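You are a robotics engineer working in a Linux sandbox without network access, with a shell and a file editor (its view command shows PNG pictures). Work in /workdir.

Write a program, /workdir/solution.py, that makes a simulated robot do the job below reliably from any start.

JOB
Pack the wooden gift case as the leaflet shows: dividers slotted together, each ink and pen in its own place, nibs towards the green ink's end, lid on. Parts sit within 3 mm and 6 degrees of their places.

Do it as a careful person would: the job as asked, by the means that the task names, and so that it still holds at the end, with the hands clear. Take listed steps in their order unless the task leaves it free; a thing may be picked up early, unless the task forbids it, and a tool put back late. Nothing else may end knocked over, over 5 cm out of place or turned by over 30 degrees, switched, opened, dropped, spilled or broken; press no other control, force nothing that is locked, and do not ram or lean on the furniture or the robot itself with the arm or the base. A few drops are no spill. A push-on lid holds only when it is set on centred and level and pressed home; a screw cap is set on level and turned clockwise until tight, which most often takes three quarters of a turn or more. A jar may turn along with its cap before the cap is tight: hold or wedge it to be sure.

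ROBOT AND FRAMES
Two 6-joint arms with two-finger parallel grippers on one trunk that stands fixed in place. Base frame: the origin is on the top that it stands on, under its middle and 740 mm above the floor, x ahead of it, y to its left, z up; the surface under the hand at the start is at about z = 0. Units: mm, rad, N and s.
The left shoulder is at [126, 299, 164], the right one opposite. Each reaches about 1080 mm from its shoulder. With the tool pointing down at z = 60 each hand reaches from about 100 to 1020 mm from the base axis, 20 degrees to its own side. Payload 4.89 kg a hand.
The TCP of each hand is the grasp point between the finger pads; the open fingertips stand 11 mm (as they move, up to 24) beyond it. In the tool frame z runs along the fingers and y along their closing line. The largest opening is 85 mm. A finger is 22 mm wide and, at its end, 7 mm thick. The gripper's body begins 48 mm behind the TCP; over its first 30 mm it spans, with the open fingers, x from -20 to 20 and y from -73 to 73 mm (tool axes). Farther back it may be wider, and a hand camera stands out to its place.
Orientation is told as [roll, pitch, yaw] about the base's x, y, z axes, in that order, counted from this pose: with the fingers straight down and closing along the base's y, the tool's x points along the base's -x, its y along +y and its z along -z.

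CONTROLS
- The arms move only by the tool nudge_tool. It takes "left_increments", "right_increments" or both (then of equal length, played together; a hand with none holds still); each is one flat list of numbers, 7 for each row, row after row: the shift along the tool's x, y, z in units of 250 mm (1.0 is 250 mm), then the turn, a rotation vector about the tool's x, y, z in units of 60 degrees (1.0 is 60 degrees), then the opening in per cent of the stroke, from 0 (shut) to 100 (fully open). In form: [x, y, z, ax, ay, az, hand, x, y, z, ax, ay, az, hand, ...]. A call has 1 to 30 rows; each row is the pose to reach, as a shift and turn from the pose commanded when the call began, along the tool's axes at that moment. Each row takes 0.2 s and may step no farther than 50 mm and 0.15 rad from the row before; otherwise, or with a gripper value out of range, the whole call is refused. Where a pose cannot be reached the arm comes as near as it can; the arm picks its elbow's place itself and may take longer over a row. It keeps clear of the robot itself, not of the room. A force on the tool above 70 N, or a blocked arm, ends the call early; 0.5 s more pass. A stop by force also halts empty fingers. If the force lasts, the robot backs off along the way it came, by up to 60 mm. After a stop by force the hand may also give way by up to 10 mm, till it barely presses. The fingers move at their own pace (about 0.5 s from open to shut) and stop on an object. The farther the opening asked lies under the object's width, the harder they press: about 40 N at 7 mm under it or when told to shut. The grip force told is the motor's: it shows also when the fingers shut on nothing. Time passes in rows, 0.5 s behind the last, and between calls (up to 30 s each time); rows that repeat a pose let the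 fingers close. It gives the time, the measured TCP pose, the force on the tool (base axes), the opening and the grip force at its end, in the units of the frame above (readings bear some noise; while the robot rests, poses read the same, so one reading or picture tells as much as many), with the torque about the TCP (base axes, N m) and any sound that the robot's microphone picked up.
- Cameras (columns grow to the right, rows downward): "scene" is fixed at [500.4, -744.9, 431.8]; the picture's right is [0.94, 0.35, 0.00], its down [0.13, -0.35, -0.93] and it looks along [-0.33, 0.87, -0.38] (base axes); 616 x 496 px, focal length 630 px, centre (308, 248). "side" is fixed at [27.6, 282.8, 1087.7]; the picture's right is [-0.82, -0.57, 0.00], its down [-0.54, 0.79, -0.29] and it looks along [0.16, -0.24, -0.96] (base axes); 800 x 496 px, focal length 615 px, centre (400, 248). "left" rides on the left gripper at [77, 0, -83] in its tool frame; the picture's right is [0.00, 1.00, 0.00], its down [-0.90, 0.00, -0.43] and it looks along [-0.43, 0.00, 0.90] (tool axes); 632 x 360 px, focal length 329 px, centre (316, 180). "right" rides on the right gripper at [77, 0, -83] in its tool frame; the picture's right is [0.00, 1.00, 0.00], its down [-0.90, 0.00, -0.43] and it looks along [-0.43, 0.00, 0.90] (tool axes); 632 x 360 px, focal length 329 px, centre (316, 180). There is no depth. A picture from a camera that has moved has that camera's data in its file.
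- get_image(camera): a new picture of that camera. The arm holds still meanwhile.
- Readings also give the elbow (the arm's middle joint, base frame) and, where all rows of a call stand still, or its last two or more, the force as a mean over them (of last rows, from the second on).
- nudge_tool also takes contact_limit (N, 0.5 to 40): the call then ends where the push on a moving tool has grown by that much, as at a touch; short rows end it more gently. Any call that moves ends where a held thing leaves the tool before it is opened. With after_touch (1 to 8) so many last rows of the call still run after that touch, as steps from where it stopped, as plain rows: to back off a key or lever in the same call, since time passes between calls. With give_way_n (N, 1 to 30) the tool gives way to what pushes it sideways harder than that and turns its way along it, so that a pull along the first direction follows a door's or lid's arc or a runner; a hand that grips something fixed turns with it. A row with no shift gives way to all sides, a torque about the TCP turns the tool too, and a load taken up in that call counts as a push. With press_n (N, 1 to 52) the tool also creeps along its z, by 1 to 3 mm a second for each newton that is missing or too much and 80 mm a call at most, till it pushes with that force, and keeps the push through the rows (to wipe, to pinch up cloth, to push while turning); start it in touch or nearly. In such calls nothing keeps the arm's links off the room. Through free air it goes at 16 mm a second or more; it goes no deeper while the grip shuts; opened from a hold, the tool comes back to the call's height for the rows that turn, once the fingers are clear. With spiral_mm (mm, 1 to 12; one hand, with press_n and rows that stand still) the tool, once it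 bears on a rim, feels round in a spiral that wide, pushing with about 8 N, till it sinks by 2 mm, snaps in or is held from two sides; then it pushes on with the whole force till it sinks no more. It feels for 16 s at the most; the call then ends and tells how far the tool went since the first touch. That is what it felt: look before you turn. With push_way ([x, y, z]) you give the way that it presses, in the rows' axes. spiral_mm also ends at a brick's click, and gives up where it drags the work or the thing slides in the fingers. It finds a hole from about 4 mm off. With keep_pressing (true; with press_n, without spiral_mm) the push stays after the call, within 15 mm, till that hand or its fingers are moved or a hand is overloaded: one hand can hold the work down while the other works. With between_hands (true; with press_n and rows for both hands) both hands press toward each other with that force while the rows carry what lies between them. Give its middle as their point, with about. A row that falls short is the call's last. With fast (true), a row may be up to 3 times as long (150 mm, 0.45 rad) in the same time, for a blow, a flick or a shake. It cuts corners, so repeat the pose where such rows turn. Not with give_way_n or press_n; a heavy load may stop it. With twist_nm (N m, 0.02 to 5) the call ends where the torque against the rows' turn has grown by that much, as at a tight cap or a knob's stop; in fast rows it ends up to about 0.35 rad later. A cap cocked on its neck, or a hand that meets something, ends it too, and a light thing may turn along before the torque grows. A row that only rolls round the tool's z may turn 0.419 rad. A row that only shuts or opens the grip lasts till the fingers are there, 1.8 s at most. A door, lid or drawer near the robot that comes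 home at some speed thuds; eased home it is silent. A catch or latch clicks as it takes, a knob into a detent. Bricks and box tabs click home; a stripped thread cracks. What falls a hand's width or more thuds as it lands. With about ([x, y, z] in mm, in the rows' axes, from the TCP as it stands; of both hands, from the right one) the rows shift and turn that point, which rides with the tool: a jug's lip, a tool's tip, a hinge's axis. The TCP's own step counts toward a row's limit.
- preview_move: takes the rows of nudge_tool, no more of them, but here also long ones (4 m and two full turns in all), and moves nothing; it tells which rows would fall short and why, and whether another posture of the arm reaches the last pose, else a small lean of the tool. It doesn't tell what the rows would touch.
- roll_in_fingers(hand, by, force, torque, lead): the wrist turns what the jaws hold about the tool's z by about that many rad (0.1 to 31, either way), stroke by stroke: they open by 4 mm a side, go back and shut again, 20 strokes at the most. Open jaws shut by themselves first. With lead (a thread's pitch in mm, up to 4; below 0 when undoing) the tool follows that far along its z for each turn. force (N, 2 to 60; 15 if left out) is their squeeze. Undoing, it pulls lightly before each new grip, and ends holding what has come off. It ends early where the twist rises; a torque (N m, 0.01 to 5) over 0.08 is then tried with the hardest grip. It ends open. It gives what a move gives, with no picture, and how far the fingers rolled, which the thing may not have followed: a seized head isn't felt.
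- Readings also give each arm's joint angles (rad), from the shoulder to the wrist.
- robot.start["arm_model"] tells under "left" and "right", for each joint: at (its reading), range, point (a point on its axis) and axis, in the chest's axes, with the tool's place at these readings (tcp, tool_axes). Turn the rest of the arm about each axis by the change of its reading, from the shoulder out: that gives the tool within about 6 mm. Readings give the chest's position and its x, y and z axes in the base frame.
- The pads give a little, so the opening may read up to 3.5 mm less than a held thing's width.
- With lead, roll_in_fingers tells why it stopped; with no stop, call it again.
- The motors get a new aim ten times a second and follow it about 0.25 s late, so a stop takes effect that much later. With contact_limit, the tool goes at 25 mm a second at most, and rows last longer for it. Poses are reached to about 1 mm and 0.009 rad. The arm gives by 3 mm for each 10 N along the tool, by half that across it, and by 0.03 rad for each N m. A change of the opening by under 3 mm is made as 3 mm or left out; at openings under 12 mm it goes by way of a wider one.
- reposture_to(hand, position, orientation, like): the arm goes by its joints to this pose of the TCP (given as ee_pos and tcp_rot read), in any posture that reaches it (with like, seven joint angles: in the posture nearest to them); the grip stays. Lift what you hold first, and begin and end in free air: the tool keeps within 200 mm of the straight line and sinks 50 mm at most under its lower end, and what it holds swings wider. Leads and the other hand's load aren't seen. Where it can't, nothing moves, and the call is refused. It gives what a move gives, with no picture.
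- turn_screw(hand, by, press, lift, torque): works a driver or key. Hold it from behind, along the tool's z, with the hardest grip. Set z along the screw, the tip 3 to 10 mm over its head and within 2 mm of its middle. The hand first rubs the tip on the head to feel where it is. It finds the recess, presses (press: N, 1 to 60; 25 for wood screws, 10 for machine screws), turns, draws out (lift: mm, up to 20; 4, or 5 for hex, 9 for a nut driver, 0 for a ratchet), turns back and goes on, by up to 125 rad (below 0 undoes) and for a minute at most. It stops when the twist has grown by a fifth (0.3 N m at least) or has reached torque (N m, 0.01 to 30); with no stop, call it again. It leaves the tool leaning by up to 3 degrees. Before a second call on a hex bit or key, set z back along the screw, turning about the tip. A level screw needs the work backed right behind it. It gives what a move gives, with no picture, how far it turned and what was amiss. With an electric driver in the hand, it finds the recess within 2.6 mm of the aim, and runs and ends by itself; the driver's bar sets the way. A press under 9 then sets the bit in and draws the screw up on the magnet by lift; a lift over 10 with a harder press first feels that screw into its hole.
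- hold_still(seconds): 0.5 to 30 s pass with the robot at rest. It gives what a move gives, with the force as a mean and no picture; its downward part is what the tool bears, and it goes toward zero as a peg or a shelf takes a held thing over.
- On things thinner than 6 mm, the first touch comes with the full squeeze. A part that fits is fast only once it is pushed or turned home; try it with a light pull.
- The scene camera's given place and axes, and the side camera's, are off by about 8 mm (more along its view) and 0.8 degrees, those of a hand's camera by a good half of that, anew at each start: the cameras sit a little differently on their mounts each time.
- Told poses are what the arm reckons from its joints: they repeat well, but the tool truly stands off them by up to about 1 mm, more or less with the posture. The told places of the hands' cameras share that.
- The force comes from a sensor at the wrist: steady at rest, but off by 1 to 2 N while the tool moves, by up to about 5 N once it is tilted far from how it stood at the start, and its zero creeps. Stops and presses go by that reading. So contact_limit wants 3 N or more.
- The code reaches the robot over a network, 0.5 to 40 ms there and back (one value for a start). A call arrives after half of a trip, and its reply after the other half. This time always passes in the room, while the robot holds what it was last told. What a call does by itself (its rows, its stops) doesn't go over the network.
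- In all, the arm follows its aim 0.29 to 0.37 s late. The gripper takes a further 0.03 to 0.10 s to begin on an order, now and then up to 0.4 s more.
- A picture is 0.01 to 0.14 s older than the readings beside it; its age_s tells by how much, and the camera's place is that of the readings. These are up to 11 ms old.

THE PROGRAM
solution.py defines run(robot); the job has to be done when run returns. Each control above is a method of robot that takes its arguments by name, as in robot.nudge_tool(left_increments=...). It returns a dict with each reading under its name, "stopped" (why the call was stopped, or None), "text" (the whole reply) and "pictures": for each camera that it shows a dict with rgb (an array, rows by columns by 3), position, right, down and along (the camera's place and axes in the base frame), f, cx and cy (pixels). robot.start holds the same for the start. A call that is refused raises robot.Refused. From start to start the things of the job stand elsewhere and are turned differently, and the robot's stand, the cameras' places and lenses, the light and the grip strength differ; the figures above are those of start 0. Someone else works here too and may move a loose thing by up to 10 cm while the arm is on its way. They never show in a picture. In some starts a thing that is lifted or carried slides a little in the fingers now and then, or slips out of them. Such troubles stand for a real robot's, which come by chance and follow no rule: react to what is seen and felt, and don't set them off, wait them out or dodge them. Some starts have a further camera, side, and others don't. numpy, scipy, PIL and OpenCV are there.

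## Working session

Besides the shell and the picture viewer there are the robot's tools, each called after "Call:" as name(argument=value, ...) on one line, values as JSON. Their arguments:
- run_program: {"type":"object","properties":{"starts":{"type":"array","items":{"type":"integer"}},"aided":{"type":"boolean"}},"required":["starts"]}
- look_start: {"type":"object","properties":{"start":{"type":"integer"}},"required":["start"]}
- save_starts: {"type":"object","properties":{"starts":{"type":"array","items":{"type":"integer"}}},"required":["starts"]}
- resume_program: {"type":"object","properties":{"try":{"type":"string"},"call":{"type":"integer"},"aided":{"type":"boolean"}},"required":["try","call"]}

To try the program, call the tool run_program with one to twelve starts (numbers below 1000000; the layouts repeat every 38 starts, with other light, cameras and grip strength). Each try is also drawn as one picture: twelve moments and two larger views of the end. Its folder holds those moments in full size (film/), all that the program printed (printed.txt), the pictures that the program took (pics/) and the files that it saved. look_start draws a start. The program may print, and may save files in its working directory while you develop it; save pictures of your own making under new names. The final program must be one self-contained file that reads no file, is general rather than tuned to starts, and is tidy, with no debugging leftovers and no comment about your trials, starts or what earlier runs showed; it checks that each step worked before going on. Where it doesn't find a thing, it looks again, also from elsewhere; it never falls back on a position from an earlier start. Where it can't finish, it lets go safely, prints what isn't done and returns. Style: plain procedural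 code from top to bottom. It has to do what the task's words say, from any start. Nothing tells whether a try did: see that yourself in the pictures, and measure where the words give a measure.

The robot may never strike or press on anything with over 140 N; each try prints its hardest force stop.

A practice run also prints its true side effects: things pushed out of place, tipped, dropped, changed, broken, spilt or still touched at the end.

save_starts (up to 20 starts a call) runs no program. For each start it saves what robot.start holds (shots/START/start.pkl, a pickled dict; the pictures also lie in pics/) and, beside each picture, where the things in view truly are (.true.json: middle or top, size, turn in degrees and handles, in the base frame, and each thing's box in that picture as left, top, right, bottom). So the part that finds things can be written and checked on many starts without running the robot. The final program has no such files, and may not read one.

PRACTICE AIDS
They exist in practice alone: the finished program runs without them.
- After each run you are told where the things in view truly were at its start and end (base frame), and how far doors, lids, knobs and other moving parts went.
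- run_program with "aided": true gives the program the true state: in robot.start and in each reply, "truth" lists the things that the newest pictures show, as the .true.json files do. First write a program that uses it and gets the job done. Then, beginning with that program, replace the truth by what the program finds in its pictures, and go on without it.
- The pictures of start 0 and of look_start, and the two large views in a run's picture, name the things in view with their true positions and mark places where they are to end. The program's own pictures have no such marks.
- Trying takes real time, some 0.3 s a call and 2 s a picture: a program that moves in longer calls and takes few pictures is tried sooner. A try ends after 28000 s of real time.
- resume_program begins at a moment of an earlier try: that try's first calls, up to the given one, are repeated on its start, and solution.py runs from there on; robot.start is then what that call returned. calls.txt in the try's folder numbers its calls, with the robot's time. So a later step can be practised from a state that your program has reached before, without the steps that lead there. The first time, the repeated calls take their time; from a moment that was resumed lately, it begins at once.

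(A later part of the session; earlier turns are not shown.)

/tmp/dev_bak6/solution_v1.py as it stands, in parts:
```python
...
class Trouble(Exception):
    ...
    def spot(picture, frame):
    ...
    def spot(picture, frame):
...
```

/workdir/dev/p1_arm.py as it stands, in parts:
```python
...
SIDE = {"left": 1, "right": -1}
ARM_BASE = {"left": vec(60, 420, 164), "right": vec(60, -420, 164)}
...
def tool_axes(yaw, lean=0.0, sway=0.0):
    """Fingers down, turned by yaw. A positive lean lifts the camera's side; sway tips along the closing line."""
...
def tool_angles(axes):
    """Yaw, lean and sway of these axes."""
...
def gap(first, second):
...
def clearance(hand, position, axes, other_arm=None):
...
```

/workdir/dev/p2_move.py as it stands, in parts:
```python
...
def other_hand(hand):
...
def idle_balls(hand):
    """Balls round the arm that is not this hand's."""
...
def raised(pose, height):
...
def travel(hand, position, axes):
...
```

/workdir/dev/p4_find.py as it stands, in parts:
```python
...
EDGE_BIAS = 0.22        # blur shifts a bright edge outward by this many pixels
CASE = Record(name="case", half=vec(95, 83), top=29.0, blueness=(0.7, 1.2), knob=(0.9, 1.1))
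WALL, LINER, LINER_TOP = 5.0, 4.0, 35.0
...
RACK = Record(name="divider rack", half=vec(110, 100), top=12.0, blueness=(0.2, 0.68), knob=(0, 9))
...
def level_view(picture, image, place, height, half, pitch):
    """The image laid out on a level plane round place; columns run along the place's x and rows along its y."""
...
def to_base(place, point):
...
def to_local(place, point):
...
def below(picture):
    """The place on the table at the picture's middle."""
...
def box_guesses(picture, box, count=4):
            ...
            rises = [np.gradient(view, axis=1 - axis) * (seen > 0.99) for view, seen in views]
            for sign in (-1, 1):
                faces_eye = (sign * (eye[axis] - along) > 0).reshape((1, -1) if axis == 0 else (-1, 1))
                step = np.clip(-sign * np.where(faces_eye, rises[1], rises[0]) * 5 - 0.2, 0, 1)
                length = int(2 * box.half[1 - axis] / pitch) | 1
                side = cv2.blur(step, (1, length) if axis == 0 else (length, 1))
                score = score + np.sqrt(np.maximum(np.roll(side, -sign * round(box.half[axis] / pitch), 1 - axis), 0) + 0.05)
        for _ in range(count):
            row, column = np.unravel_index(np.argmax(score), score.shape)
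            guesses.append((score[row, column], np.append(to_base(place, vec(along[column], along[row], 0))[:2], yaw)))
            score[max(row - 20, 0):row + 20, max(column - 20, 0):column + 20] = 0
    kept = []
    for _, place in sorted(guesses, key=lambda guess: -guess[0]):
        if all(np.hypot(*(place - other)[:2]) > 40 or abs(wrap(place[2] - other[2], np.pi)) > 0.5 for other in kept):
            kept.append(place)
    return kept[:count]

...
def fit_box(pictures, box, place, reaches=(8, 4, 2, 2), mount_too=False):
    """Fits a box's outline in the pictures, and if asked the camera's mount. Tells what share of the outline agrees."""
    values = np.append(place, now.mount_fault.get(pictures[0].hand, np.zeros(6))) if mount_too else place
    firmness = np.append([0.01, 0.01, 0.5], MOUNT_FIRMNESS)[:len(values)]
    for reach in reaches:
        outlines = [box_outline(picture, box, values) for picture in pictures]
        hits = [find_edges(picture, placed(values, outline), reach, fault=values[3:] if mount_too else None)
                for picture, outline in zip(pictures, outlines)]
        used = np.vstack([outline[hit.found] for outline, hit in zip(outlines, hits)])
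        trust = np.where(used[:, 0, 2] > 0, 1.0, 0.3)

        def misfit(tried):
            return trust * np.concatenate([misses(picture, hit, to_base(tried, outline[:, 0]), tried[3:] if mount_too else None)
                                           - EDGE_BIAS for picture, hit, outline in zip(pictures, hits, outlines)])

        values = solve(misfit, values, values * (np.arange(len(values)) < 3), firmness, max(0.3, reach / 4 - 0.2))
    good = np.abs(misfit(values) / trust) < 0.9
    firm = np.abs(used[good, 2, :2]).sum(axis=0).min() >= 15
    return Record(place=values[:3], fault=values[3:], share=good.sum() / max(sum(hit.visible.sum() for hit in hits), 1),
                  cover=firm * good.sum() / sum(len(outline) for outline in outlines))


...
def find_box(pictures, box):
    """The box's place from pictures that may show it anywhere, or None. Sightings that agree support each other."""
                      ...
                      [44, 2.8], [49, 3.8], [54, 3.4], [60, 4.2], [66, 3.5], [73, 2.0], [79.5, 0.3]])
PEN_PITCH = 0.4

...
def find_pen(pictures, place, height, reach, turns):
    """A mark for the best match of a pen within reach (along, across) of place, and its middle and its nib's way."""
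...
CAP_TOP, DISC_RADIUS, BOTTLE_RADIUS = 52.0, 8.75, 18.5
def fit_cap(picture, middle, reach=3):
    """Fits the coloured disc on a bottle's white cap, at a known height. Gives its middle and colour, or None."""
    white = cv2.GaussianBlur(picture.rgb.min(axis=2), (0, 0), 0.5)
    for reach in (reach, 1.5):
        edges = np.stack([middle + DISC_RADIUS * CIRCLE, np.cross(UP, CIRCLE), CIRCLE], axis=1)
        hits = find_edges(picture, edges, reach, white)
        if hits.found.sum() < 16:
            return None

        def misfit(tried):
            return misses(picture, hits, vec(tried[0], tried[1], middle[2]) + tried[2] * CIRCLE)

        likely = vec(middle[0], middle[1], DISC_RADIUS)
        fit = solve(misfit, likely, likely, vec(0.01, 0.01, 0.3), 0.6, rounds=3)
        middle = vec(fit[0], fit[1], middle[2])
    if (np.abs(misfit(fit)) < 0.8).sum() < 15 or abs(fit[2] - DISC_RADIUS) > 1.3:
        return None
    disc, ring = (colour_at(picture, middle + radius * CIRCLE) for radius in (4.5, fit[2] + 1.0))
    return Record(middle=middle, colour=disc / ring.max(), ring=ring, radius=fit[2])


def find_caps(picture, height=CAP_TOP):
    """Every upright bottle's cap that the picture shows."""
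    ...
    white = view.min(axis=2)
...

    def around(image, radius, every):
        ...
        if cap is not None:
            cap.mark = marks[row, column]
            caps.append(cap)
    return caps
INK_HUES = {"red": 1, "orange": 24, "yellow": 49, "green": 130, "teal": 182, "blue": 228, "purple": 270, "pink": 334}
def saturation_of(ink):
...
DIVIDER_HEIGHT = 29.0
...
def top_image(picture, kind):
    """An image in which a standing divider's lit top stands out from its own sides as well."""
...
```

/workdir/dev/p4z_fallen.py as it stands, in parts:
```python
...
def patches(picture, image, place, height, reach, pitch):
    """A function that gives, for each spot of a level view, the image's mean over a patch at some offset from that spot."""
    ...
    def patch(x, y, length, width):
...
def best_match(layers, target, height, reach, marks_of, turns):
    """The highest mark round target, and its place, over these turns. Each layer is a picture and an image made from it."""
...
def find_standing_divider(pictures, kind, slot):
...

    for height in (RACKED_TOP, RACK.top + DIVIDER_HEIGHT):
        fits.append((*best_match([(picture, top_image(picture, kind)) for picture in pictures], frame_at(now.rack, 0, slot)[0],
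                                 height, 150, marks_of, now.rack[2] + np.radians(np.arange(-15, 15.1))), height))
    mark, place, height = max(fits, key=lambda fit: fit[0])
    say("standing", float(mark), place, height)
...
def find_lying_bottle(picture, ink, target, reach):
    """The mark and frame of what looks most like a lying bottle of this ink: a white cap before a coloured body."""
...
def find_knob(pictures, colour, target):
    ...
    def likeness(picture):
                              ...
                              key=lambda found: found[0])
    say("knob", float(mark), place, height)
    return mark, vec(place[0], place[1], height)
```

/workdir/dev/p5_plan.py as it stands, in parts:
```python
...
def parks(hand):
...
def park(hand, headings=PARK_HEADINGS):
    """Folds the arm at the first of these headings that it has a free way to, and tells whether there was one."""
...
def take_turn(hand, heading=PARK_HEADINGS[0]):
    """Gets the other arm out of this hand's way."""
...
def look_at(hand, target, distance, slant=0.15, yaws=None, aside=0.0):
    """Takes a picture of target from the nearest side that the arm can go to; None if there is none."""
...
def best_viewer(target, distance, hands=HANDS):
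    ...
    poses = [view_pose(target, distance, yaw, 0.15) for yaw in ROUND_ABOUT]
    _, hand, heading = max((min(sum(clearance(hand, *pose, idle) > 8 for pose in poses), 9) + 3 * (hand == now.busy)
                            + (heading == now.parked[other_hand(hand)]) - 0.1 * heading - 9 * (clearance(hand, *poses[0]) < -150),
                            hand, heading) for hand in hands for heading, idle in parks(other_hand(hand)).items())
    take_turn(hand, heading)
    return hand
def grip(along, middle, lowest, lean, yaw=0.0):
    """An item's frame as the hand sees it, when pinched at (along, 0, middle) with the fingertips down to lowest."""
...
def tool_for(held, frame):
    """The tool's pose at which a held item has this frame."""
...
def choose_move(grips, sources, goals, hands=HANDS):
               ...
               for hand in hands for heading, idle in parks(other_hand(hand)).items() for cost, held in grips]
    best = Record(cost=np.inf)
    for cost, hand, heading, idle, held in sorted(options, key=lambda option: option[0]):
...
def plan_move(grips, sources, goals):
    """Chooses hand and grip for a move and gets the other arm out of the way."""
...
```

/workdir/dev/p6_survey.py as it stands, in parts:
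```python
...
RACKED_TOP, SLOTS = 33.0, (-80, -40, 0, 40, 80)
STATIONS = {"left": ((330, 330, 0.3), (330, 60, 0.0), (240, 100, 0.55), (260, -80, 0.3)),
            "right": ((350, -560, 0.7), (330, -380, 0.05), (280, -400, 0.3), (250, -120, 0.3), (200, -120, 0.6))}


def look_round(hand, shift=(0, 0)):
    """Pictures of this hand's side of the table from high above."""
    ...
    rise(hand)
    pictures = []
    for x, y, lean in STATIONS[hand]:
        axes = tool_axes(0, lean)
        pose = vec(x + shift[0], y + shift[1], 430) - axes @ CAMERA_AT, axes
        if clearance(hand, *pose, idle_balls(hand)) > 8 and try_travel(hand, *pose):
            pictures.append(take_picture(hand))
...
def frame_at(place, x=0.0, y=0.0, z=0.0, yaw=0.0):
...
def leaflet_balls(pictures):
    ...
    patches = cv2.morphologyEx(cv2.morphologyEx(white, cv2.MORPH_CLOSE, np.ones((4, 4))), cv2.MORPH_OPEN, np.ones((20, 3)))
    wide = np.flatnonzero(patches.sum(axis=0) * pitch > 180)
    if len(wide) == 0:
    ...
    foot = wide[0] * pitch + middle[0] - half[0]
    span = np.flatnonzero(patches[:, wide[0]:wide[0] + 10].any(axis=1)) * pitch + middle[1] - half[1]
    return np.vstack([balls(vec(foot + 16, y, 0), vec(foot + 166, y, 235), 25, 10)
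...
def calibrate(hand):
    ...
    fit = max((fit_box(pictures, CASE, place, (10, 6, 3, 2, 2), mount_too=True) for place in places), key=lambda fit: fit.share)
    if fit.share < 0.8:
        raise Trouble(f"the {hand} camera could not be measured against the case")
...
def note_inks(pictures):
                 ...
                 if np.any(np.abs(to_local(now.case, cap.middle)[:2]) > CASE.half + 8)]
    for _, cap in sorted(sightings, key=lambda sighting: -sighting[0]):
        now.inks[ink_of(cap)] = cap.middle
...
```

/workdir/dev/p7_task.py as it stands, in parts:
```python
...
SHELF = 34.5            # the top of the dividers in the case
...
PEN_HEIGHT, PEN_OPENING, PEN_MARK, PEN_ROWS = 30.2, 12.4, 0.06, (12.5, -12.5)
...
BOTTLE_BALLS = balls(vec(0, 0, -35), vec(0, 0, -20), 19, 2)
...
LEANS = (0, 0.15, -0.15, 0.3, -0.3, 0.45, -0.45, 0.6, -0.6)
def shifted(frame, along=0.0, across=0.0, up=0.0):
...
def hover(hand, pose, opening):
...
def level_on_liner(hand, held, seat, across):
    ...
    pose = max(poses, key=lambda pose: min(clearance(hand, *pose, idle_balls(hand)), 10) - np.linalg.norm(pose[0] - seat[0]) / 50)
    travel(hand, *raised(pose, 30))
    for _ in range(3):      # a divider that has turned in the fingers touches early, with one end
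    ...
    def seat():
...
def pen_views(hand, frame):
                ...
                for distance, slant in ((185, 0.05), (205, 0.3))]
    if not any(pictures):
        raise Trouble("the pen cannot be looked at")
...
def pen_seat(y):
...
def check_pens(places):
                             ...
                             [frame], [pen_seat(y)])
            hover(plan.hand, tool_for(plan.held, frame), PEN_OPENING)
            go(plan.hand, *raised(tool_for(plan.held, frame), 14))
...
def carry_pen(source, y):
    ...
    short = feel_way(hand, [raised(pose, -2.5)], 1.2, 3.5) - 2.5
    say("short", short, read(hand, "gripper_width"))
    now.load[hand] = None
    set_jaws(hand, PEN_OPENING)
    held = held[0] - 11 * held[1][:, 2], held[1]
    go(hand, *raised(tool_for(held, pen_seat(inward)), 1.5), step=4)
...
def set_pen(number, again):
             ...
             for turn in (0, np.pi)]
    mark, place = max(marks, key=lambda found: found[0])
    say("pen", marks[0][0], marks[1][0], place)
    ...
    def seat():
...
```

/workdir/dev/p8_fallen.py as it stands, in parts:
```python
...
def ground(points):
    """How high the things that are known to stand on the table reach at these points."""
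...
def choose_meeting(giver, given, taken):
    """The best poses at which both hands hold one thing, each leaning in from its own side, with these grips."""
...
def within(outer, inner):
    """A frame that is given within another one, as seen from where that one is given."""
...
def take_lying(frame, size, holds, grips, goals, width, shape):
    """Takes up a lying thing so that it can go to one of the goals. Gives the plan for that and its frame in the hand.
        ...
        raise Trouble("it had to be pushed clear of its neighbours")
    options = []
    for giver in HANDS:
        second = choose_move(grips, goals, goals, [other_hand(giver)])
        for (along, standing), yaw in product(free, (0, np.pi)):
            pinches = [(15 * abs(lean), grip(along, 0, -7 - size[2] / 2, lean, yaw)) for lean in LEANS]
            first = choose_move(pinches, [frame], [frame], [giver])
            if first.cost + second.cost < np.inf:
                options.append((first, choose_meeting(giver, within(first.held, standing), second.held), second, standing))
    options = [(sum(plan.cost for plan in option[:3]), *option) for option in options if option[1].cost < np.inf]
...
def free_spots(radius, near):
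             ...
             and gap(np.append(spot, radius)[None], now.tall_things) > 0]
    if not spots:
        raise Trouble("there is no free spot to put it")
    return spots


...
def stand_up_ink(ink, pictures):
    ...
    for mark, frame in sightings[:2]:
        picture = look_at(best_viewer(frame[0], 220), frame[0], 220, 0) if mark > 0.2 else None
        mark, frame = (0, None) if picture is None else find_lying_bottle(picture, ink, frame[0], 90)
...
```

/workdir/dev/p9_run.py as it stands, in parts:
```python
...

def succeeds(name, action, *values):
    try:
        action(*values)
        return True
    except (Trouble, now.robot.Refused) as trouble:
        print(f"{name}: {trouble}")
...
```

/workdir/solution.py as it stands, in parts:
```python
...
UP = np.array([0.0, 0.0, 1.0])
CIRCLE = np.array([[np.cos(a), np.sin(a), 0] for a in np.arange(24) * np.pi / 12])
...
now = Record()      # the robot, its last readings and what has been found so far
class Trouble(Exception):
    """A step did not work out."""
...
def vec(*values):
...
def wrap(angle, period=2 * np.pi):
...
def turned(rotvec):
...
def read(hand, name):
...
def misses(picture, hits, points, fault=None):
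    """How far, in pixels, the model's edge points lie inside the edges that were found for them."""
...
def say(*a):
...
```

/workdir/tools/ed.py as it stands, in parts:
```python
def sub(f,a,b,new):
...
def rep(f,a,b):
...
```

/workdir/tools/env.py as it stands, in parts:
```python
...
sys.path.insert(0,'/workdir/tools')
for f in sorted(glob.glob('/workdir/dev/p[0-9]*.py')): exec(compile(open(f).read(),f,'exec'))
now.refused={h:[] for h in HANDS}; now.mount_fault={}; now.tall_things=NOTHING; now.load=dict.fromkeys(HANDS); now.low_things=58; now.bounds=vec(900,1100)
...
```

```bash
cd /workdir && cat > tools/final.py <<'E'
import glob,ast,re,collections
src=''.join(open(f).read() for f in sorted(glob.glob('/workdir/dev/p[0-9]*.py')))
lines=[l for l in src.split('\n') if not re.match(r'\s*(say\(|now\.robot\.tag)',l)]
src=re.sub(r'\n{4,}','\n\n\n','\n'.join(lines)).rstrip('\n')+'\n'
src=re.sub(r'\n+(# -{20,})',r'\n\n\n\1',src)
open('/workdir/solution.py','w').write(src)
tree=ast.parse(src)
uses=collections.Counter(n.id for n in ast.walk(tree) if isinstance(n,ast.Name) and isinstance(n.ctx,ast.Load))
tops=[n.name for n in tree.body if isinstance(n,(ast.FunctionDef,ast.ClassDef))]+[m.id for n in tree.body if isinstance(n,ast.Assign) for t in n.targets for m in ast.walk(t) if isinstance(m,ast.Name)]
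print('unused',[t for t in tops if not uses[t]],'dups',[t for t,c in collections.Counter(tops).items() if c>1])
for f in ast.walk(tree):
    if isinstance(f,ast.FunctionDef):
        st={n.id for n in ast.walk(f) if isinstance(n,ast.Name) and isinstance(n.ctx,ast.Store)}|{a.arg for a in f.args.args}
        ld={n.id for n in ast.walk(f) if isinstance(n,ast.Name) and isinstance(n.ctx,ast.Load)}
        if st-ld-{'_'}: print('  unused in',f.name,st-ld-{'_'})
attrs=collections.Counter((n.attr,type(n.ctx).__name__) for n in ast.walk(tree) if isinstance(n,ast.Attribute))
kw={k.arg for n in ast.walk(tree) if isinstance(n,ast.Call) and getattr(n.func,'id','')=='Record' for k in n.keywords}
print('attrs never read',[a for a in kw|{a for a,c in attrs if c=='Store'} if a and not attrs[a,'Load']])
L=src.split('\n'); print(len(L),'lines;',sum(len(l)>120 for l in L),'over 120; say' ,src.count('say('))
E
python3 tools/final.py; awk 'length>120{print FILENAME": "FNR": "length}' dev/p[0-9]*.py | wc -l; python3 -c "import black" ; python3 -c "import autopep8"; python3 -c "import yapf"; grep -nE '^.{121,}$' solution.py
```

```text
unused [] dups []
  unused in carry_pen {'short'}
attrs never read ['radius', 'ring', 'mark']
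1822 lines; 62 over 120; say 0
67
129:    """The room, in mm, that the arm and its load have at this pose: to itself, its joints' ends and what stands around."""
153:                  for swing in (0, 0.3, -0.3) for rise in (0, 60, 170) for yaw in (0, 0.5, -0.5) for lean in (0, 0.3, -0.3)),
215:    now.aim[hand] = position + shift - 0.85 * shift.clip(-0.6, 0.6), axes @ turned(turn - 0.85 * turn.clip(-0.005, 0.005))
463:    return cv2.warpPerspective(image, warp, (int(count[0]), int(count[1])), flags=cv2.INTER_LINEAR | cv2.WARP_INVERSE_MAP)
499:                score = score + np.sqrt(np.maximum(np.roll(side, -sign * round(box.half[axis] / pitch), 1 - axis), 0) + 0.05)
523:                middle, lengthwise = outward * (half - inset) + height * UP, np.eye(3)[1 - axis] * (box.half[1 - axis] - inset - 3)
536:            dark, bright = (project(picture, edges[:, 0] + side * edges[:, 2] + shifts[:, None, None] * way) for side in (-1, 1))
555:            return trust * np.concatenate([misses(picture, hit, to_base(tried, outline[:, 0]), tried[3:] if mount_too else None)
596:            support = [other[0] for other in sightings if np.hypot(*(other[1] - place)[:2]) < 20 and other[2] is not seen_in]
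603:PEN_SHAPE = np.array([[-79, 0.5], [-77, 2.0], [-40, 2.8], [0, 3.2], [15, 3.3], [21, 3.6], [31, 5.2], [36, 5.4], [41, 4.6],
641:        marks = cv2.matchTemplate(cv2.warpAffine(view, warp, size.tolist(), flags=cv2.WARP_INVERSE_MAP | cv2.INTER_LINEAR),
683:        return np.array([np.roll(image, np.round(radius / pitch * way[:2]).astype(int), (1, 0)) for way in CIRCLE[::every]])
687:    marks = np.minimum((ring - around(white, 5.5, 3).max(axis=0)) / (ring + 30), around(tint, 5.5, 3).min(axis=0) - ring_tint)
708:    return min(INK_HUES, key=lambda ink: abs(wrap(hue - INK_HUES[ink], 360)) + 60 * abs(saturation - saturation_of(ink)))
748:    """A function that gives, for each spot of a level view, the image's mean over a patch at some offset from that spot."""
749:    view, seen = (level_view(picture, layer, place, height, (reach, reach), pitch) for layer in (image, picture.free.astype(np.float32)))
761:    """The highest mark round target, and its place, over these turns. Each layer is a picture and an image made from it."""
781:        steps = [step((side * half / 2, 0, half, 3), (side * half / 2, 6 * across, half, 3)) for side in (-1, 1) for across in (-1, 1)]
786:        fits.append((*best_match([(picture, top_image(picture, kind)) for picture in pictures], frame_at(now.rack, 0, slot)[0],
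811:    """Fits a lying divider's outline in pictures from several sides. Gives a mark for how well it agrees, and its frame."""
842:        steps = [step((x, 10 * side, half, 6), (x, 19 * side, half, 6)) for x in (-half / 2, half / 2) for side in (-1, 1)]
863:    cuts = np.array([[x + along, y + across, 0] for x, y in DIVIDERS[kind].cuts for along in (-1, 0, 1) for across in (-4, 0, 4)])
866:        return sum(np.log(sample(picture.grey, project(picture, cuts @ way[1].T + way[0])[None]) + 12).mean() for picture in pictures)
875:    hue, saturation, _ = np.moveaxis(cv2.cvtColor(cv2.GaussianBlur(picture.rgb, (0, 0), 1.0) + 6, cv2.COLOR_RGB2HSV), 2, 0)
882:        body = np.mean([colour(-5, 13 * side, 22, 10) - np.nan_to_num(colour(-5, 23 * side, 22, 7)) for side in (-1, 1)], axis=0)
890:    """A mark and the middle of the lid's knob, at any height: a patch of its colour that all pictures see at one spot."""
896:        return np.mean([np.nan_to_num(patch(0, 0, 22, 22) - np.mean([patch(*(20 * way[:2]), 10, 10) for way in CIRCLE[::3]], axis=0))
900:    mark, place, height = max(((*best_match(layers, target, height, 200, marks_of, [0]), height) for height in range(36, 112, 2)),
915:    return ARM_BASE[hand] * [1, 1, 0] + vec(230 * np.cos(bearing), 230 * np.sin(bearing), 320), tool_axes(SIDE[hand] * heading)
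920:    return {heading: all_balls(arm_shape(hand, *pose)) for heading, pose in poses.items() if clearance(hand, *pose) > 10}
979:                            + (heading == now.parked[other_hand(hand)]) - 0.1 * heading - 9 * (clearance(hand, *poses[0]) < -150),
1009:    """The best hand and grip, and where the other arm is to park. Sources and goals list an item's equivalent frames."""
1010:    options = [(cost + (hand != now.busy) + 0.6 * (heading != now.parked[other_hand(hand)]) + 0.3 * heading, hand, heading, idle, held)
1021:            best = Record(cost=cost + (25 - room) / 4, hand=hand, heading=heading, held=held, source=chosen[0], goal=chosen[1])
1076:        pale = (picture.rgb.min(axis=2) > 0.8 * picture.rgb.max(axis=2)) & (picture.grey > 2.2 * np.percentile(picture.grey, 25))
1078:    patches = cv2.morphologyEx(cv2.morphologyEx(white, cv2.MORPH_CLOSE, np.ones((4, 4))), cv2.MORPH_OPEN, np.ones((20, 3)))
1094:    for turn, distance, slant, aside in ((0, 280, 0.1, 0), (-1.5, 260, 0.1, 70), (-2.3, 210, 0.05, 0), (-0.7, 300, 0.3, -90),
1095:                                         (0, 200, 0.2, 0), (0.7, 300, 0.3, 90), (1.5, 260, 0.1, -70), (2.3, 210, 0.25, 0)):
1101:    places = [now.case] + [place for place in (find_box([picture], CASE) for picture in pictures[:3]) if place is not None]
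1102:    fit = max((fit_box(pictures, CASE, place, (10, 6, 3, 2, 2), mount_too=True) for place in places), key=lambda fit: fit.share)
1150:    sightings = [(np.hypot(*(cap.middle - picture.position)[:2]), cap) for picture in pictures for cap in find_caps(picture)
1158:    """Which slot of the rack holds which kind of divider: the long ones are paler than the rack, the notched ones redder."""
1179:    now.tall_things = leaflet_balls([without_box(without_box(picture, CASE, now.case, 20), LID, now.lid, 20) for picture in left])
1257:    poses = [tool_for(held, shifted(seat, 0, side * across - middle, LINER_TOP + DIVIDER_HEIGHT - SHELF)) for side in (-1, 1)]
1258:    pose = max(poses, key=lambda pose: min(clearance(hand, *pose, idle_balls(hand)), 10) - np.linalg.norm(pose[0] - seat[0]) / 50)
1272:    """Lowers a divider into its grooves, dips its near end and draws that against the wall, so that the far end clears."""
1338:    pictures = [look_at(hand, frame[0], distance, slant, sorted(yaws, key=lambda yaw: np.cos(yaw - tool_angles(now.aim[hand][1])[0]) < 0))
1379:            plan = plan_move([(10 * abs(lean), grip(along, 0, -2, lean, yaw)) for lean in LEANS[:3] for yaw in (0, np.pi)],
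1413:    marks = [find_pen(pictures, vec(*middle[0][:2], now.rest[2] + turn), 23, vec(45, 16), np.radians(np.arange(-12, 12.1, 0.5)))
1574:        points = frame[0] + step + np.mgrid[low:high:40j, -width:width:6j, -size[2]:-size[2]:1j].reshape(3, -1).T @ frame[1].T
1595:    """Pushes a lying thing out from between its neighbours with the shut fingertips, from behind or else from on top."""
1600:    plan = plan_move([(10 * abs(lean), grip(0, 0, 0, lean, yaw)) for lean in LEANS for yaw in (0, np.pi)], [start], [end])
1626:                                 for hand, pose, other in zip(hands, poses, shapes[::-1]) for distance in (0, 60, 120)], axis=0)
1672:                options.append((first, choose_meeting(giver, within(first.held, standing), second.held), second, standing))
1689:    pictures = [look_at(hand, target, 280, slant, yaw + turn + ROUND_ABOUT) for turn, slant in ((0, 0.05), (1.5, 0.4), (-1.5, 0.4))]
1697:    spots = sorted((vec(x, y, 0) for x in range(200, 500, 20) for y in range(-400, 200, 20)), key=lambda spot: np.hypot(*(spot - near)[:2]))
1698:    spots = [spot for spot in spots if not ground(spot + np.vstack([share * radius * CIRCLE for share in (0.3, 0.65, 1)])).any()
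1718:    holds = [(end * (half - 13), (vec(0, DIVIDER_HEIGHT / 2, 0), np.array([[end, 0, 0], [0, 0, 1], [0, -end, 0]]))) for end in (-1, 1)]
1727:    sightings = sorted((find_lying_bottle(picture, ink, below(picture), 300) for picture in pictures), key=lambda found: -found[0])
1736:    goals = [(spot + CAP_TOP * UP, about_z(spin)) for spot in free_spots(50, vec(340, -60, 0))[:30:3] for spin in SPINS[::3]]
1738:    plan, _ = take_lying(frame, vec(CAP_TOP / 2, BOTTLE_RADIUS, BOTTLE_RADIUS), holds, [(0, grip(0, -5, -11, 0))], goals, 21.5, BOTTLE_BALLS)
1768:STEPS += [(f"{ink} ink", set_ink, ink, (-66, -22, 22, 66)[k % 4], 54 if k < 4 else -54) for k, ink in enumerate(INK_HUES)]Traceback (most recent call last):
  File "<string>", line 1, in <module>
    import black
ModuleNotFoundError: No module named 'black'
Traceback (most recent call last):
  File "<string>", line 1, in <module>
    import autopep8
ModuleNotFoundError: No module named 'autopep8'
Traceback (most recent call last):
  File "<string>", line 1, in <module>
    import yapf
ModuleNotFoundError: No module named 'yapf'
```

```bash
cd /workdir && python3 - <<'E'
exec(open('/workdir/tools/ed.py').read())
rep('p4_find.py','Record(middle=middle, colour=disc / ring.max(), ring=ring, radius=fit[2])','Record(middle=middle, colour=disc / ring.max())')
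rep('p4_find.py','            cap.mark = marks[row, column]\n','')
rep('p7_task.py','''    say("short", short, read(hand, "gripper_width"))
''','''    say("short", short, read(hand, "gripper_width"))
    if short > 15:
        raise Trouble("it does not go down into its notches")
''')
rep('p9_run.py','except (Trouble, now.robot.Refused) as trouble:','except Exception as trouble:')
rep('p9_run.py','def succeeds(name, action, *values):\n','def succeeds(name, action, *values):\n    """Tries an action. Whatever stops it, a failed check or a refused call, is printed and ends that action only."""\n')
rep('p1_arm.py','"""The room, in mm, that the arm and its load have at this pose: to itself, its joints\' ends and what stands around."""','"""The room, in mm, that the arm and its load have at this pose: to itself, its joints\' ends and other things."""')
rep('p4z_fallen.py','"""A function that gives, for each spot of a level view, the image\'s mean over a patch at some offset from that spot."""','"""A function that gives, for each spot of a level view, the image\'s mean over a patch at an offset from it."""')
rep('p4z_fallen.py','"""The highest mark round target, and its place, over these turns. Each layer is a picture and an image made from it."""','"""The highest mark round target, and its place, over these turns. A layer is a picture and an image of it."""')
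rep('p4z_fallen.py','"""Fits a lying divider\'s outline in pictures from several sides. Gives a mark for how well it agrees, and its frame."""','"""Fits a lying divider\'s outline in pictures from several sides. Gives a mark for the fit, and its frame."""')
rep('p4z_fallen.py','"""A mark and the middle of the lid\'s knob, at any height: a patch of its colour that all pictures see at one spot."""','"""A mark and the middle of the lid\'s knob: a patch of its colour that all pictures see at one spot in space."""')
rep('p5_plan.py','"""The best hand and grip, and where the other arm is to park. Sources and goals list an item\'s equivalent frames."""','"""The best hand and grip, and where the other arm is to park. Sources and goals list equivalent frames."""')
rep('p6_survey.py','"""Which slot of the rack holds which kind of divider: the long ones are paler than the rack, the notched ones redder."""','"""Which slots of the rack hold which dividers: the long ones are paler than the rack, the notched ones redder."""')
rep('p7_task.py','"""Lowers a divider into its grooves, dips its near end and draws that against the wall, so that the far end clears."""','"""Lowers a divider into its grooves, dips its near end and draws that to the wall, so that the far end clears."""')
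rep('p2_move.py','''    now.aim[hand] = position + shift - 0.85 * shift.clip(-0.6, 0.6), axes @ turned(turn - 0.85 * turn.clip(-0.005, 0.005))''','''    now.aim[hand] = (position + shift - 0.85 * shift.clip(-0.6, 0.6),
                     axes @ turned(turn - 0.85 * turn.clip(-0.005, 0.005)))''')
rep('p4_find.py','''                score = score + np.sqrt(np.maximum(np.roll(side, -sign * round(box.half[axis] / pitch), 1 - axis), 0) + 0.05)''','''                side = np.roll(side, -sign * round(box.half[axis] / pitch), 1 - axis)
                score = score + np.sqrt(np.maximum(side, 0) + 0.05)''')
rep('p4_find.py','''                middle, lengthwise = outward * (half - inset) + height * UP, np.eye(3)[1 - axis] * (box.half[1 - axis] - inset - 3)''','''                middle = outward * (half - inset) + height * UP
                lengthwise = np.eye(3)[1 - axis] * (box.half[1 - axis] - inset - 3)''')
sub('p4_find.py','            return trust * np.concatenate([misses(picture, hit, to_base','\n\n        values = solve','''            fault = tried[3:] if mount_too else None
            return trust * np.concatenate([misses(picture, hit, to_base(tried, outline[:, 0]), fault) - EDGE_BIAS
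                                           for picture, hit, outline in zip(pictures, hits, outlines)])''')
sub('p4_find.py','PEN_SHAPE = ','PEN_PITCH','''PEN_SHAPE = np.array([[-79, 0.5], [-77, 2.0], [-40, 2.8], [0, 3.2], [15, 3.3], [21, 3.6], [31, 5.2], [36, 5.4],
                      [41, 4.6], [44, 2.8], [49, 3.8], [54, 3.4], [60, 4.2], [66, 3.5], [73, 2.0], [79.5, 0.3]])
''')
sub('p4_find.py','        marks = cv2.matchTemplate(cv2.warpAffine','        row, column','''        spun = cv2.warpAffine(view, warp, size.tolist(), flags=cv2.WARP_INVERSE_MAP | cv2.INTER_LINEAR)
        marks = cv2.matchTemplate(spun, pattern, cv2.TM_CCORR)
''')
rep('p4_find.py','''    return min(INK_HUES, key=lambda ink: abs(wrap(hue - INK_HUES[ink], 360)) + 60 * abs(saturation - saturation_of(ink)))''','''    misfits = {ink: abs(wrap(hue - INK_HUES[ink], 360)) + 60 * abs(saturation - saturation_of(ink)) for ink in INK_HUES}
    return min(misfits, key=misfits.get)''')
sub('p4z_fallen.py','        fits.append((*best_match([(picture, top_image','    mark, place, height = max(fits','''        fits.append((*best_match(layers, frame_at(now.rack, 0, slot)[0], height, 150, marks_of, turns), height))
''')
rep('p4z_fallen.py','    for height in (RACKED_TOP, RACK.top + DIVIDER_HEIGHT):\n','''    layers = [(picture, top_image(picture, kind)) for picture in pictures]
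    turns = now.rack[2] + np.radians(np.arange(-15, 15.1))
    for height in (RACKED_TOP, RACK.top + DIVIDER_HEIGHT):
''')
rep('p4z_fallen.py','''    hue, saturation, _ = np.moveaxis(cv2.cvtColor(cv2.GaussianBlur(picture.rgb, (0, 0), 1.0) + 6, cv2.COLOR_RGB2HSV), 2, 0)''','''    smooth = cv2.GaussianBlur(picture.rgb, (0, 0), 1.0) + 6
    hue, saturation, _ = np.moveaxis(cv2.cvtColor(smooth, cv2.COLOR_RGB2HSV), 2, 0)''')
sub('p4z_fallen.py','        return np.mean([np.nan_to_num(patch(0, 0, 22, 22)','    say("knob"','''        rings = [np.mean([patch(*(20 * way[:2]), 10, 10) for way in CIRCLE[::3]], axis=0) for patch in views]
        return np.mean([np.nan_to_num(patch(0, 0, 22, 22) - ring) for patch, ring in zip(views, rings)], axis=0)

    layers = [(picture, likeness(picture)) for picture in pictures]
    fits = [(*best_match(layers, target, height, 200, marks_of, [0]), height) for height in range(36, 112, 2)]
    mark, place, height = max(fits, key=lambda fit: fit[0])
''')
rep('p5_plan.py','''    return ARM_BASE[hand] * [1, 1, 0] + vec(230 * np.cos(bearing), 230 * np.sin(bearing), 320), tool_axes(SIDE[hand] * heading)''','''    position = ARM_BASE[hand] * [1, 1, 0] + vec(230 * np.cos(bearing), 230 * np.sin(bearing), 320)
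    return position, tool_axes(SIDE[hand] * heading)''')
sub('p5_plan.py','    _, hand, heading = max((min(sum(','    take_turn(hand, heading)','''    options = []
    for hand in hands:
        for heading, idle in parks(other_hand(hand)).items():
            views = min(sum(clearance(hand, *pose, idle) > 8 for pose in poses), 9)
            handy = 3 * (hand == now.busy) + (heading == now.parked[other_hand(hand)]) - 0.1 * heading
            options.append((views + handy - 9 * (clearance(hand, *poses[0]) < -150), hand, heading))
    _, hand, heading = max(options)
''')
sub('p5_plan.py','    options = [(cost + (hand != now.busy)','    best = Record(cost=np.inf)','''    options = [(cost + (hand != now.busy) + 0.6 * (heading != now.parked[other_hand(hand)]) + 0.3 * heading,
                hand, heading, idle, held)
               for hand in hands for heading, idle in parks(other_hand(hand)).items() for cost, held in grips]
''')
sub('p6_survey.py','        pale = (picture.rgb.min','    wide = ','''        pale = picture.rgb.min(axis=2) > 0.8 * picture.rgb.max(axis=2)
        bright = picture.grey > 2.2 * np.percentile(picture.grey, 25)
        white = np.maximum(white, level_view(picture, (pale & bright) * picture.free, middle, 0, half, pitch))
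    white = cv2.morphologyEx(white, cv2.MORPH_CLOSE, np.ones((4, 4)))
    white = cv2.morphologyEx(white, cv2.MORPH_OPEN, np.ones((20, 3)))
''')
rep('p6_survey.py','np.flatnonzero(patches.sum(axis=0)','np.flatnonzero(white.sum(axis=0)')
rep('p6_survey.py','np.flatnonzero(patches[:, wide','np.flatnonzero(white[:, wide')
sub('p6_survey.py','    for turn, distance, slant, aside in ((0, 280','        picture = look_at','''    for turn, distance, slant, aside in CASE_VIEWS:
''')
rep('p6_survey.py','''(200, -120, 0.6))}
''','''(200, -120, 0.6))}
CASE_VIEWS = ((0, 280, 0.1, 0), (-1.5, 260, 0.1, 70), (-2.3, 210, 0.05, 0), (-0.7, 300, 0.3, -90),
              (0, 200, 0.2, 0), (0.7, 300, 0.3, 90), (1.5, 260, 0.1, -70), (2.3, 210, 0.25, 0))
''')
sub('p6_survey.py','    places = [now.case] + [place for place in','    if fit.share < 0.8:','''    places = [now.case] + [find_box([picture], CASE) for picture in pictures[:3]]
    fits = [fit_box(pictures, CASE, place, (10, 6, 3, 2, 2), mount_too=True) for place in places if place is not None]
    fit = max(fits, key=lambda fit: fit.share)
''')
sub('p6_survey.py','    sightings = [(np.hypot(*(cap.middle','    for _, cap in sorted','''    sightings = [(np.hypot(*(cap.middle - picture.position)[:2]), cap)
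                 for picture in pictures for cap in find_caps(picture)
                 if np.any(np.abs(to_local(now.case, cap.middle)[:2]) > CASE.half + 8)]
''')
sub('p7_task.py','    poses = [tool_for(held, shifted(seat, 0, side * across','    travel(hand, *raised(pose, 30))','''    height, idle = LINER_TOP + DIVIDER_HEIGHT - SHELF, idle_balls(hand)
    poses = [tool_for(held, shifted(seat, 0, side * across - middle, height)) for side in (-1, 1)]
    pose = max(poses, key=lambda pose: min(clearance(hand, *pose, idle), 10) - np.linalg.norm(pose[0] - seat[0]) / 50)
''')
sub('p7_task.py','    pictures = [look_at(hand, frame[0], distance, slant, sorted(yaws','    if not any(pictures)','''    pictures = []
    for distance, slant in ((185, 0.05), (205, 0.3)):
        facing = tool_angles(now.aim[hand][1])[0]
        pictures.append(look_at(hand, frame[0], distance, slant, sorted(yaws, key=lambda yaw: np.cos(yaw - facing) < 0)))
''')
sub('p7_task.py','            plan = plan_move([(10 * abs(lean), grip(along, 0, -2, lean, yaw))','            hover(plan.hand, tool_for(plan.held, frame), PEN_OPENING)','''            grips = [(10 * abs(lean), grip(along, 0, -2, lean, yaw)) for lean in LEANS[:3] for yaw in (0, np.pi)]
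            plan = plan_move(grips, [frame], [pen_seat(y)])
''')
sub('p7_task.py','    marks = [find_pen(pictures, vec(*middle[0][:2]','    mark, place = max(marks','''    turns = np.radians(np.arange(-12, 12.1, 0.5))
    marks = [find_pen(pictures, vec(*middle[0][:2], now.rest[2] + way), 23, vec(45, 16), turns) for way in (0, np.pi)]
''')
rep('p8_fallen.py','''        points = frame[0] + step + np.mgrid[low:high:40j, -width:width:6j, -size[2]:-size[2]:1j].reshape(3, -1).T @ frame[1].T''','''        underside = np.mgrid[low:high:40j, -width:width:6j, -size[2]:-size[2]:1j].reshape(3, -1).T
        points = frame[0] + step + underside @ frame[1].T''')
rep('p8_fallen.py','''    plan = plan_move([(10 * abs(lean), grip(0, 0, 0, lean, yaw)) for lean in LEANS for yaw in (0, np.pi)], [start], [end])''','''    grips = [(10 * abs(lean), grip(0, 0, 0, lean, yaw)) for lean in LEANS for yaw in (0, np.pi)]
    plan = plan_move(grips, [start], [end])''')
rep('p8_fallen.py','''"""Pushes a lying thing out from between its neighbours with the shut fingertips, from behind or else from on top."""''','''"""Pushes a lying thing out from between its neighbours with the shut fingertips, from behind or from on top."""''')
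rep('p8_fallen.py','''                                 for hand, pose, other in zip(hands, poses, shapes[::-1]) for distance in (0, 60, 120)], axis=0)''','''                                 for hand, pose, other in zip(hands, poses, shapes[::-1])
                                 for distance in (0, 60, 120)], axis=0)''')
rep('p8_fallen.py','''                options.append((first, choose_meeting(giver, within(first.held, standing), second.held), second, standing))''','''                meeting = choose_meeting(giver, within(first.held, standing), second.held)
                options.append((first, meeting, second, standing))''')
sub('p8_fallen.py','    spots = sorted((vec(x, y, 0) for x in range(200, 500','    if not spots','''    disc = np.vstack([share * radius * CIRCLE for share in (0.3, 0.65, 1)])
    spots = [vec(x, y, 0) for x in range(200, 500, 20) for y in range(-400, 200, 20)]
    spots = [spot for spot in spots
             if not ground(spot + disc).any() and gap(np.append(spot, radius)[None], now.tall_things) > 0]
''')
rep('p8_fallen.py','    return spots\n','    return sorted(spots, key=lambda spot: np.hypot(*(spot - near)[:2]))\n')
rep('p8_fallen.py','''    sightings = sorted((find_lying_bottle(picture, ink, below(picture), 300) for picture in pictures), key=lambda found: -found[0])
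    for mark, frame in sightings[:2]:''','''    sightings = [find_lying_bottle(picture, ink, below(picture), 300) for picture in pictures]
    for mark, frame in sorted(sightings, key=lambda found: -found[0])[:2]:''')
rep('p8_fallen.py','''    plan, _ = take_lying(frame, vec(CAP_TOP / 2, BOTTLE_RADIUS, BOTTLE_RADIUS), holds, [(0, grip(0, -5, -11, 0))], goals, 21.5, BOTTLE_BALLS)''','''    size = vec(CAP_TOP / 2, BOTTLE_RADIUS, BOTTLE_RADIUS)
    plan, _ = take_lying(frame, size, holds, [(0, grip(0, -5, -11, 0))], goals, 21.5, BOTTLE_BALLS)''')
E
cat > /tmp/wrap.py <<'E'
import glob,ast,tokenize,io,re
for f in sorted(glob.glob('/workdir/dev/p[0-9]*.py')):
    src=open(f).read(); before=ast.dump(ast.parse(src)); L=src.split('\n'); stack=[]; cands={}
    prev=None
    for t in tokenize.generate_tokens(io.StringIO(src).readline):
        r,c=t.start
        if stack and prev is not None and prev.end[0]==r and len(L[r-1])>120 and not re.match(r'\s*say\(',L[r-1]):
            ind=stack[-1]+1; w=None
            if t.string=='for': w=0
            elif t.string=='if': w=1
            elif prev.string==',': w=2
            elif t.string in('+','and','or'): w=4
            if w is not None and c<=121 and ind+len(L[r-1])-c<=120: cands.setdefault(r,[]).append((len(stack)*5+w,c if t.string=='for' else -c,c,ind))
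        if t.string in '([{' and t.type==tokenize.OP: stack.append(c)
        if t.string in ')]}' and t.type==tokenize.OP: stack.pop()
        prev=t
    for r in sorted(cands,reverse=True):
        _,_,c,ind=min(cands[r]); l=L[r-1]; L[r-1]=l[:c].rstrip()+'\n'+' '*ind+l[c:]; print(L[r-1])
    new='\n'.join(L); assert ast.dump(ast.parse(new))==before; open(f,'w').write(new)
E
python3 /tmp/wrap.py; python3 tools/final.py; grep -nE '^.{121,}$' solution.py
```

```text
                  for swing in (0, 0.3, -0.3)
                  for rise in (0, 60, 170) for yaw in (0, 0.5, -0.5) for lean in (0, 0.3, -0.3)),
    marks = np.minimum((ring - around(white, 5.5, 3).max(axis=0)) / (ring + 30),
                       around(tint, 5.5, 3).min(axis=0) - ring_tint)
        return np.array([np.roll(image, np.round(radius / pitch * way[:2]).astype(int), (1, 0))
                         for way in CIRCLE[::every]])
            support = [other[0]
                       for other in sightings if np.hypot(*(other[1] - place)[:2]) < 20 and other[2] is not seen_in]
            dark, bright = (project(picture, edges[:, 0] + side * edges[:, 2] + shifts[:, None, None] * way)
                            for side in (-1, 1))
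    return cv2.warpPerspective(image, warp, (int(count[0]), int(count[1])),
                               flags=cv2.INTER_LINEAR | cv2.WARP_INVERSE_MAP)
        body = np.mean([colour(-5, 13 * side, 22, 10) - np.nan_to_num(colour(-5, 23 * side, 22, 7))
                        for side in (-1, 1)], axis=0)
        return sum(np.log(sample(picture.grey, project(picture, cuts @ way[1].T + way[0])[None]) + 12).mean()
                   for picture in pictures)
    cuts = np.array([[x + along, y + across, 0]
                     for x, y in DIVIDERS[kind].cuts for along in (-1, 0, 1) for across in (-4, 0, 4)])
        steps = [step((x, 10 * side, half, 6), (x, 19 * side, half, 6))
                 for x in (-half / 2, half / 2) for side in (-1, 1)]
        steps = [step((side * half / 2, 0, half, 3), (side * half / 2, 6 * across, half, 3))
                 for side in (-1, 1) for across in (-1, 1)]
    view, seen = (level_view(picture, layer, place, height, (reach, reach), pitch)
                  for layer in (image, picture.free.astype(np.float32)))
            best = Record(cost=cost + (25 - room) / 4, hand=hand, heading=heading, held=held, source=chosen[0],
                          goal=chosen[1])
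    return {heading: all_balls(arm_shape(hand, *pose))
            for heading, pose in poses.items() if clearance(hand, *pose) > 10}
    now.tall_things = leaflet_balls([without_box(without_box(picture, CASE, now.case, 20), LID, now.lid, 20)
                                     for picture in left])
        pictures.append(look_at(hand, frame[0], distance, slant,
                                sorted(yaws, key=lambda yaw: np.cos(yaw - facing) < 0)))
    goals = [(spot + CAP_TOP * UP, about_z(spin))
             for spot in free_spots(50, vec(340, -60, 0))[:30:3] for spin in SPINS[::3]]
    holds = [(end * (half - 13), (vec(0, DIVIDER_HEIGHT / 2, 0), np.array([[end, 0, 0], [0, 0, 1], [0, -end, 0]])))
             for end in (-1, 1)]
    pictures = [look_at(hand, target, 280, slant, yaw + turn + ROUND_ABOUT)
                for turn, slant in ((0, 0.05), (1.5, 0.4), (-1.5, 0.4))]
STEPS += [(f"{ink} ink", set_ink, ink, (-66, -22, 22, 66)[k % 4], 54 if k < 4 else -54)
          for k, ink in enumerate(INK_HUES)]
unused [] dups []
attrs never read []
1871 lines; 0 over 120; say 0
```

```bash
cd /workdir && cp -r dev /tmp/dev_bak7 && python3 tools/final.py && python3 -m py_compile solution.py && grep -nE "open\(|truth|pickle|say|log\(" solution.py | grep -v "np.log" ; md5sum solution.py
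```

```text
unused [] dups []
attrs never read []
1871 lines; 0 over 120; say 0
714042a48748e9f3668bd9325b44bd09  solution.py
```

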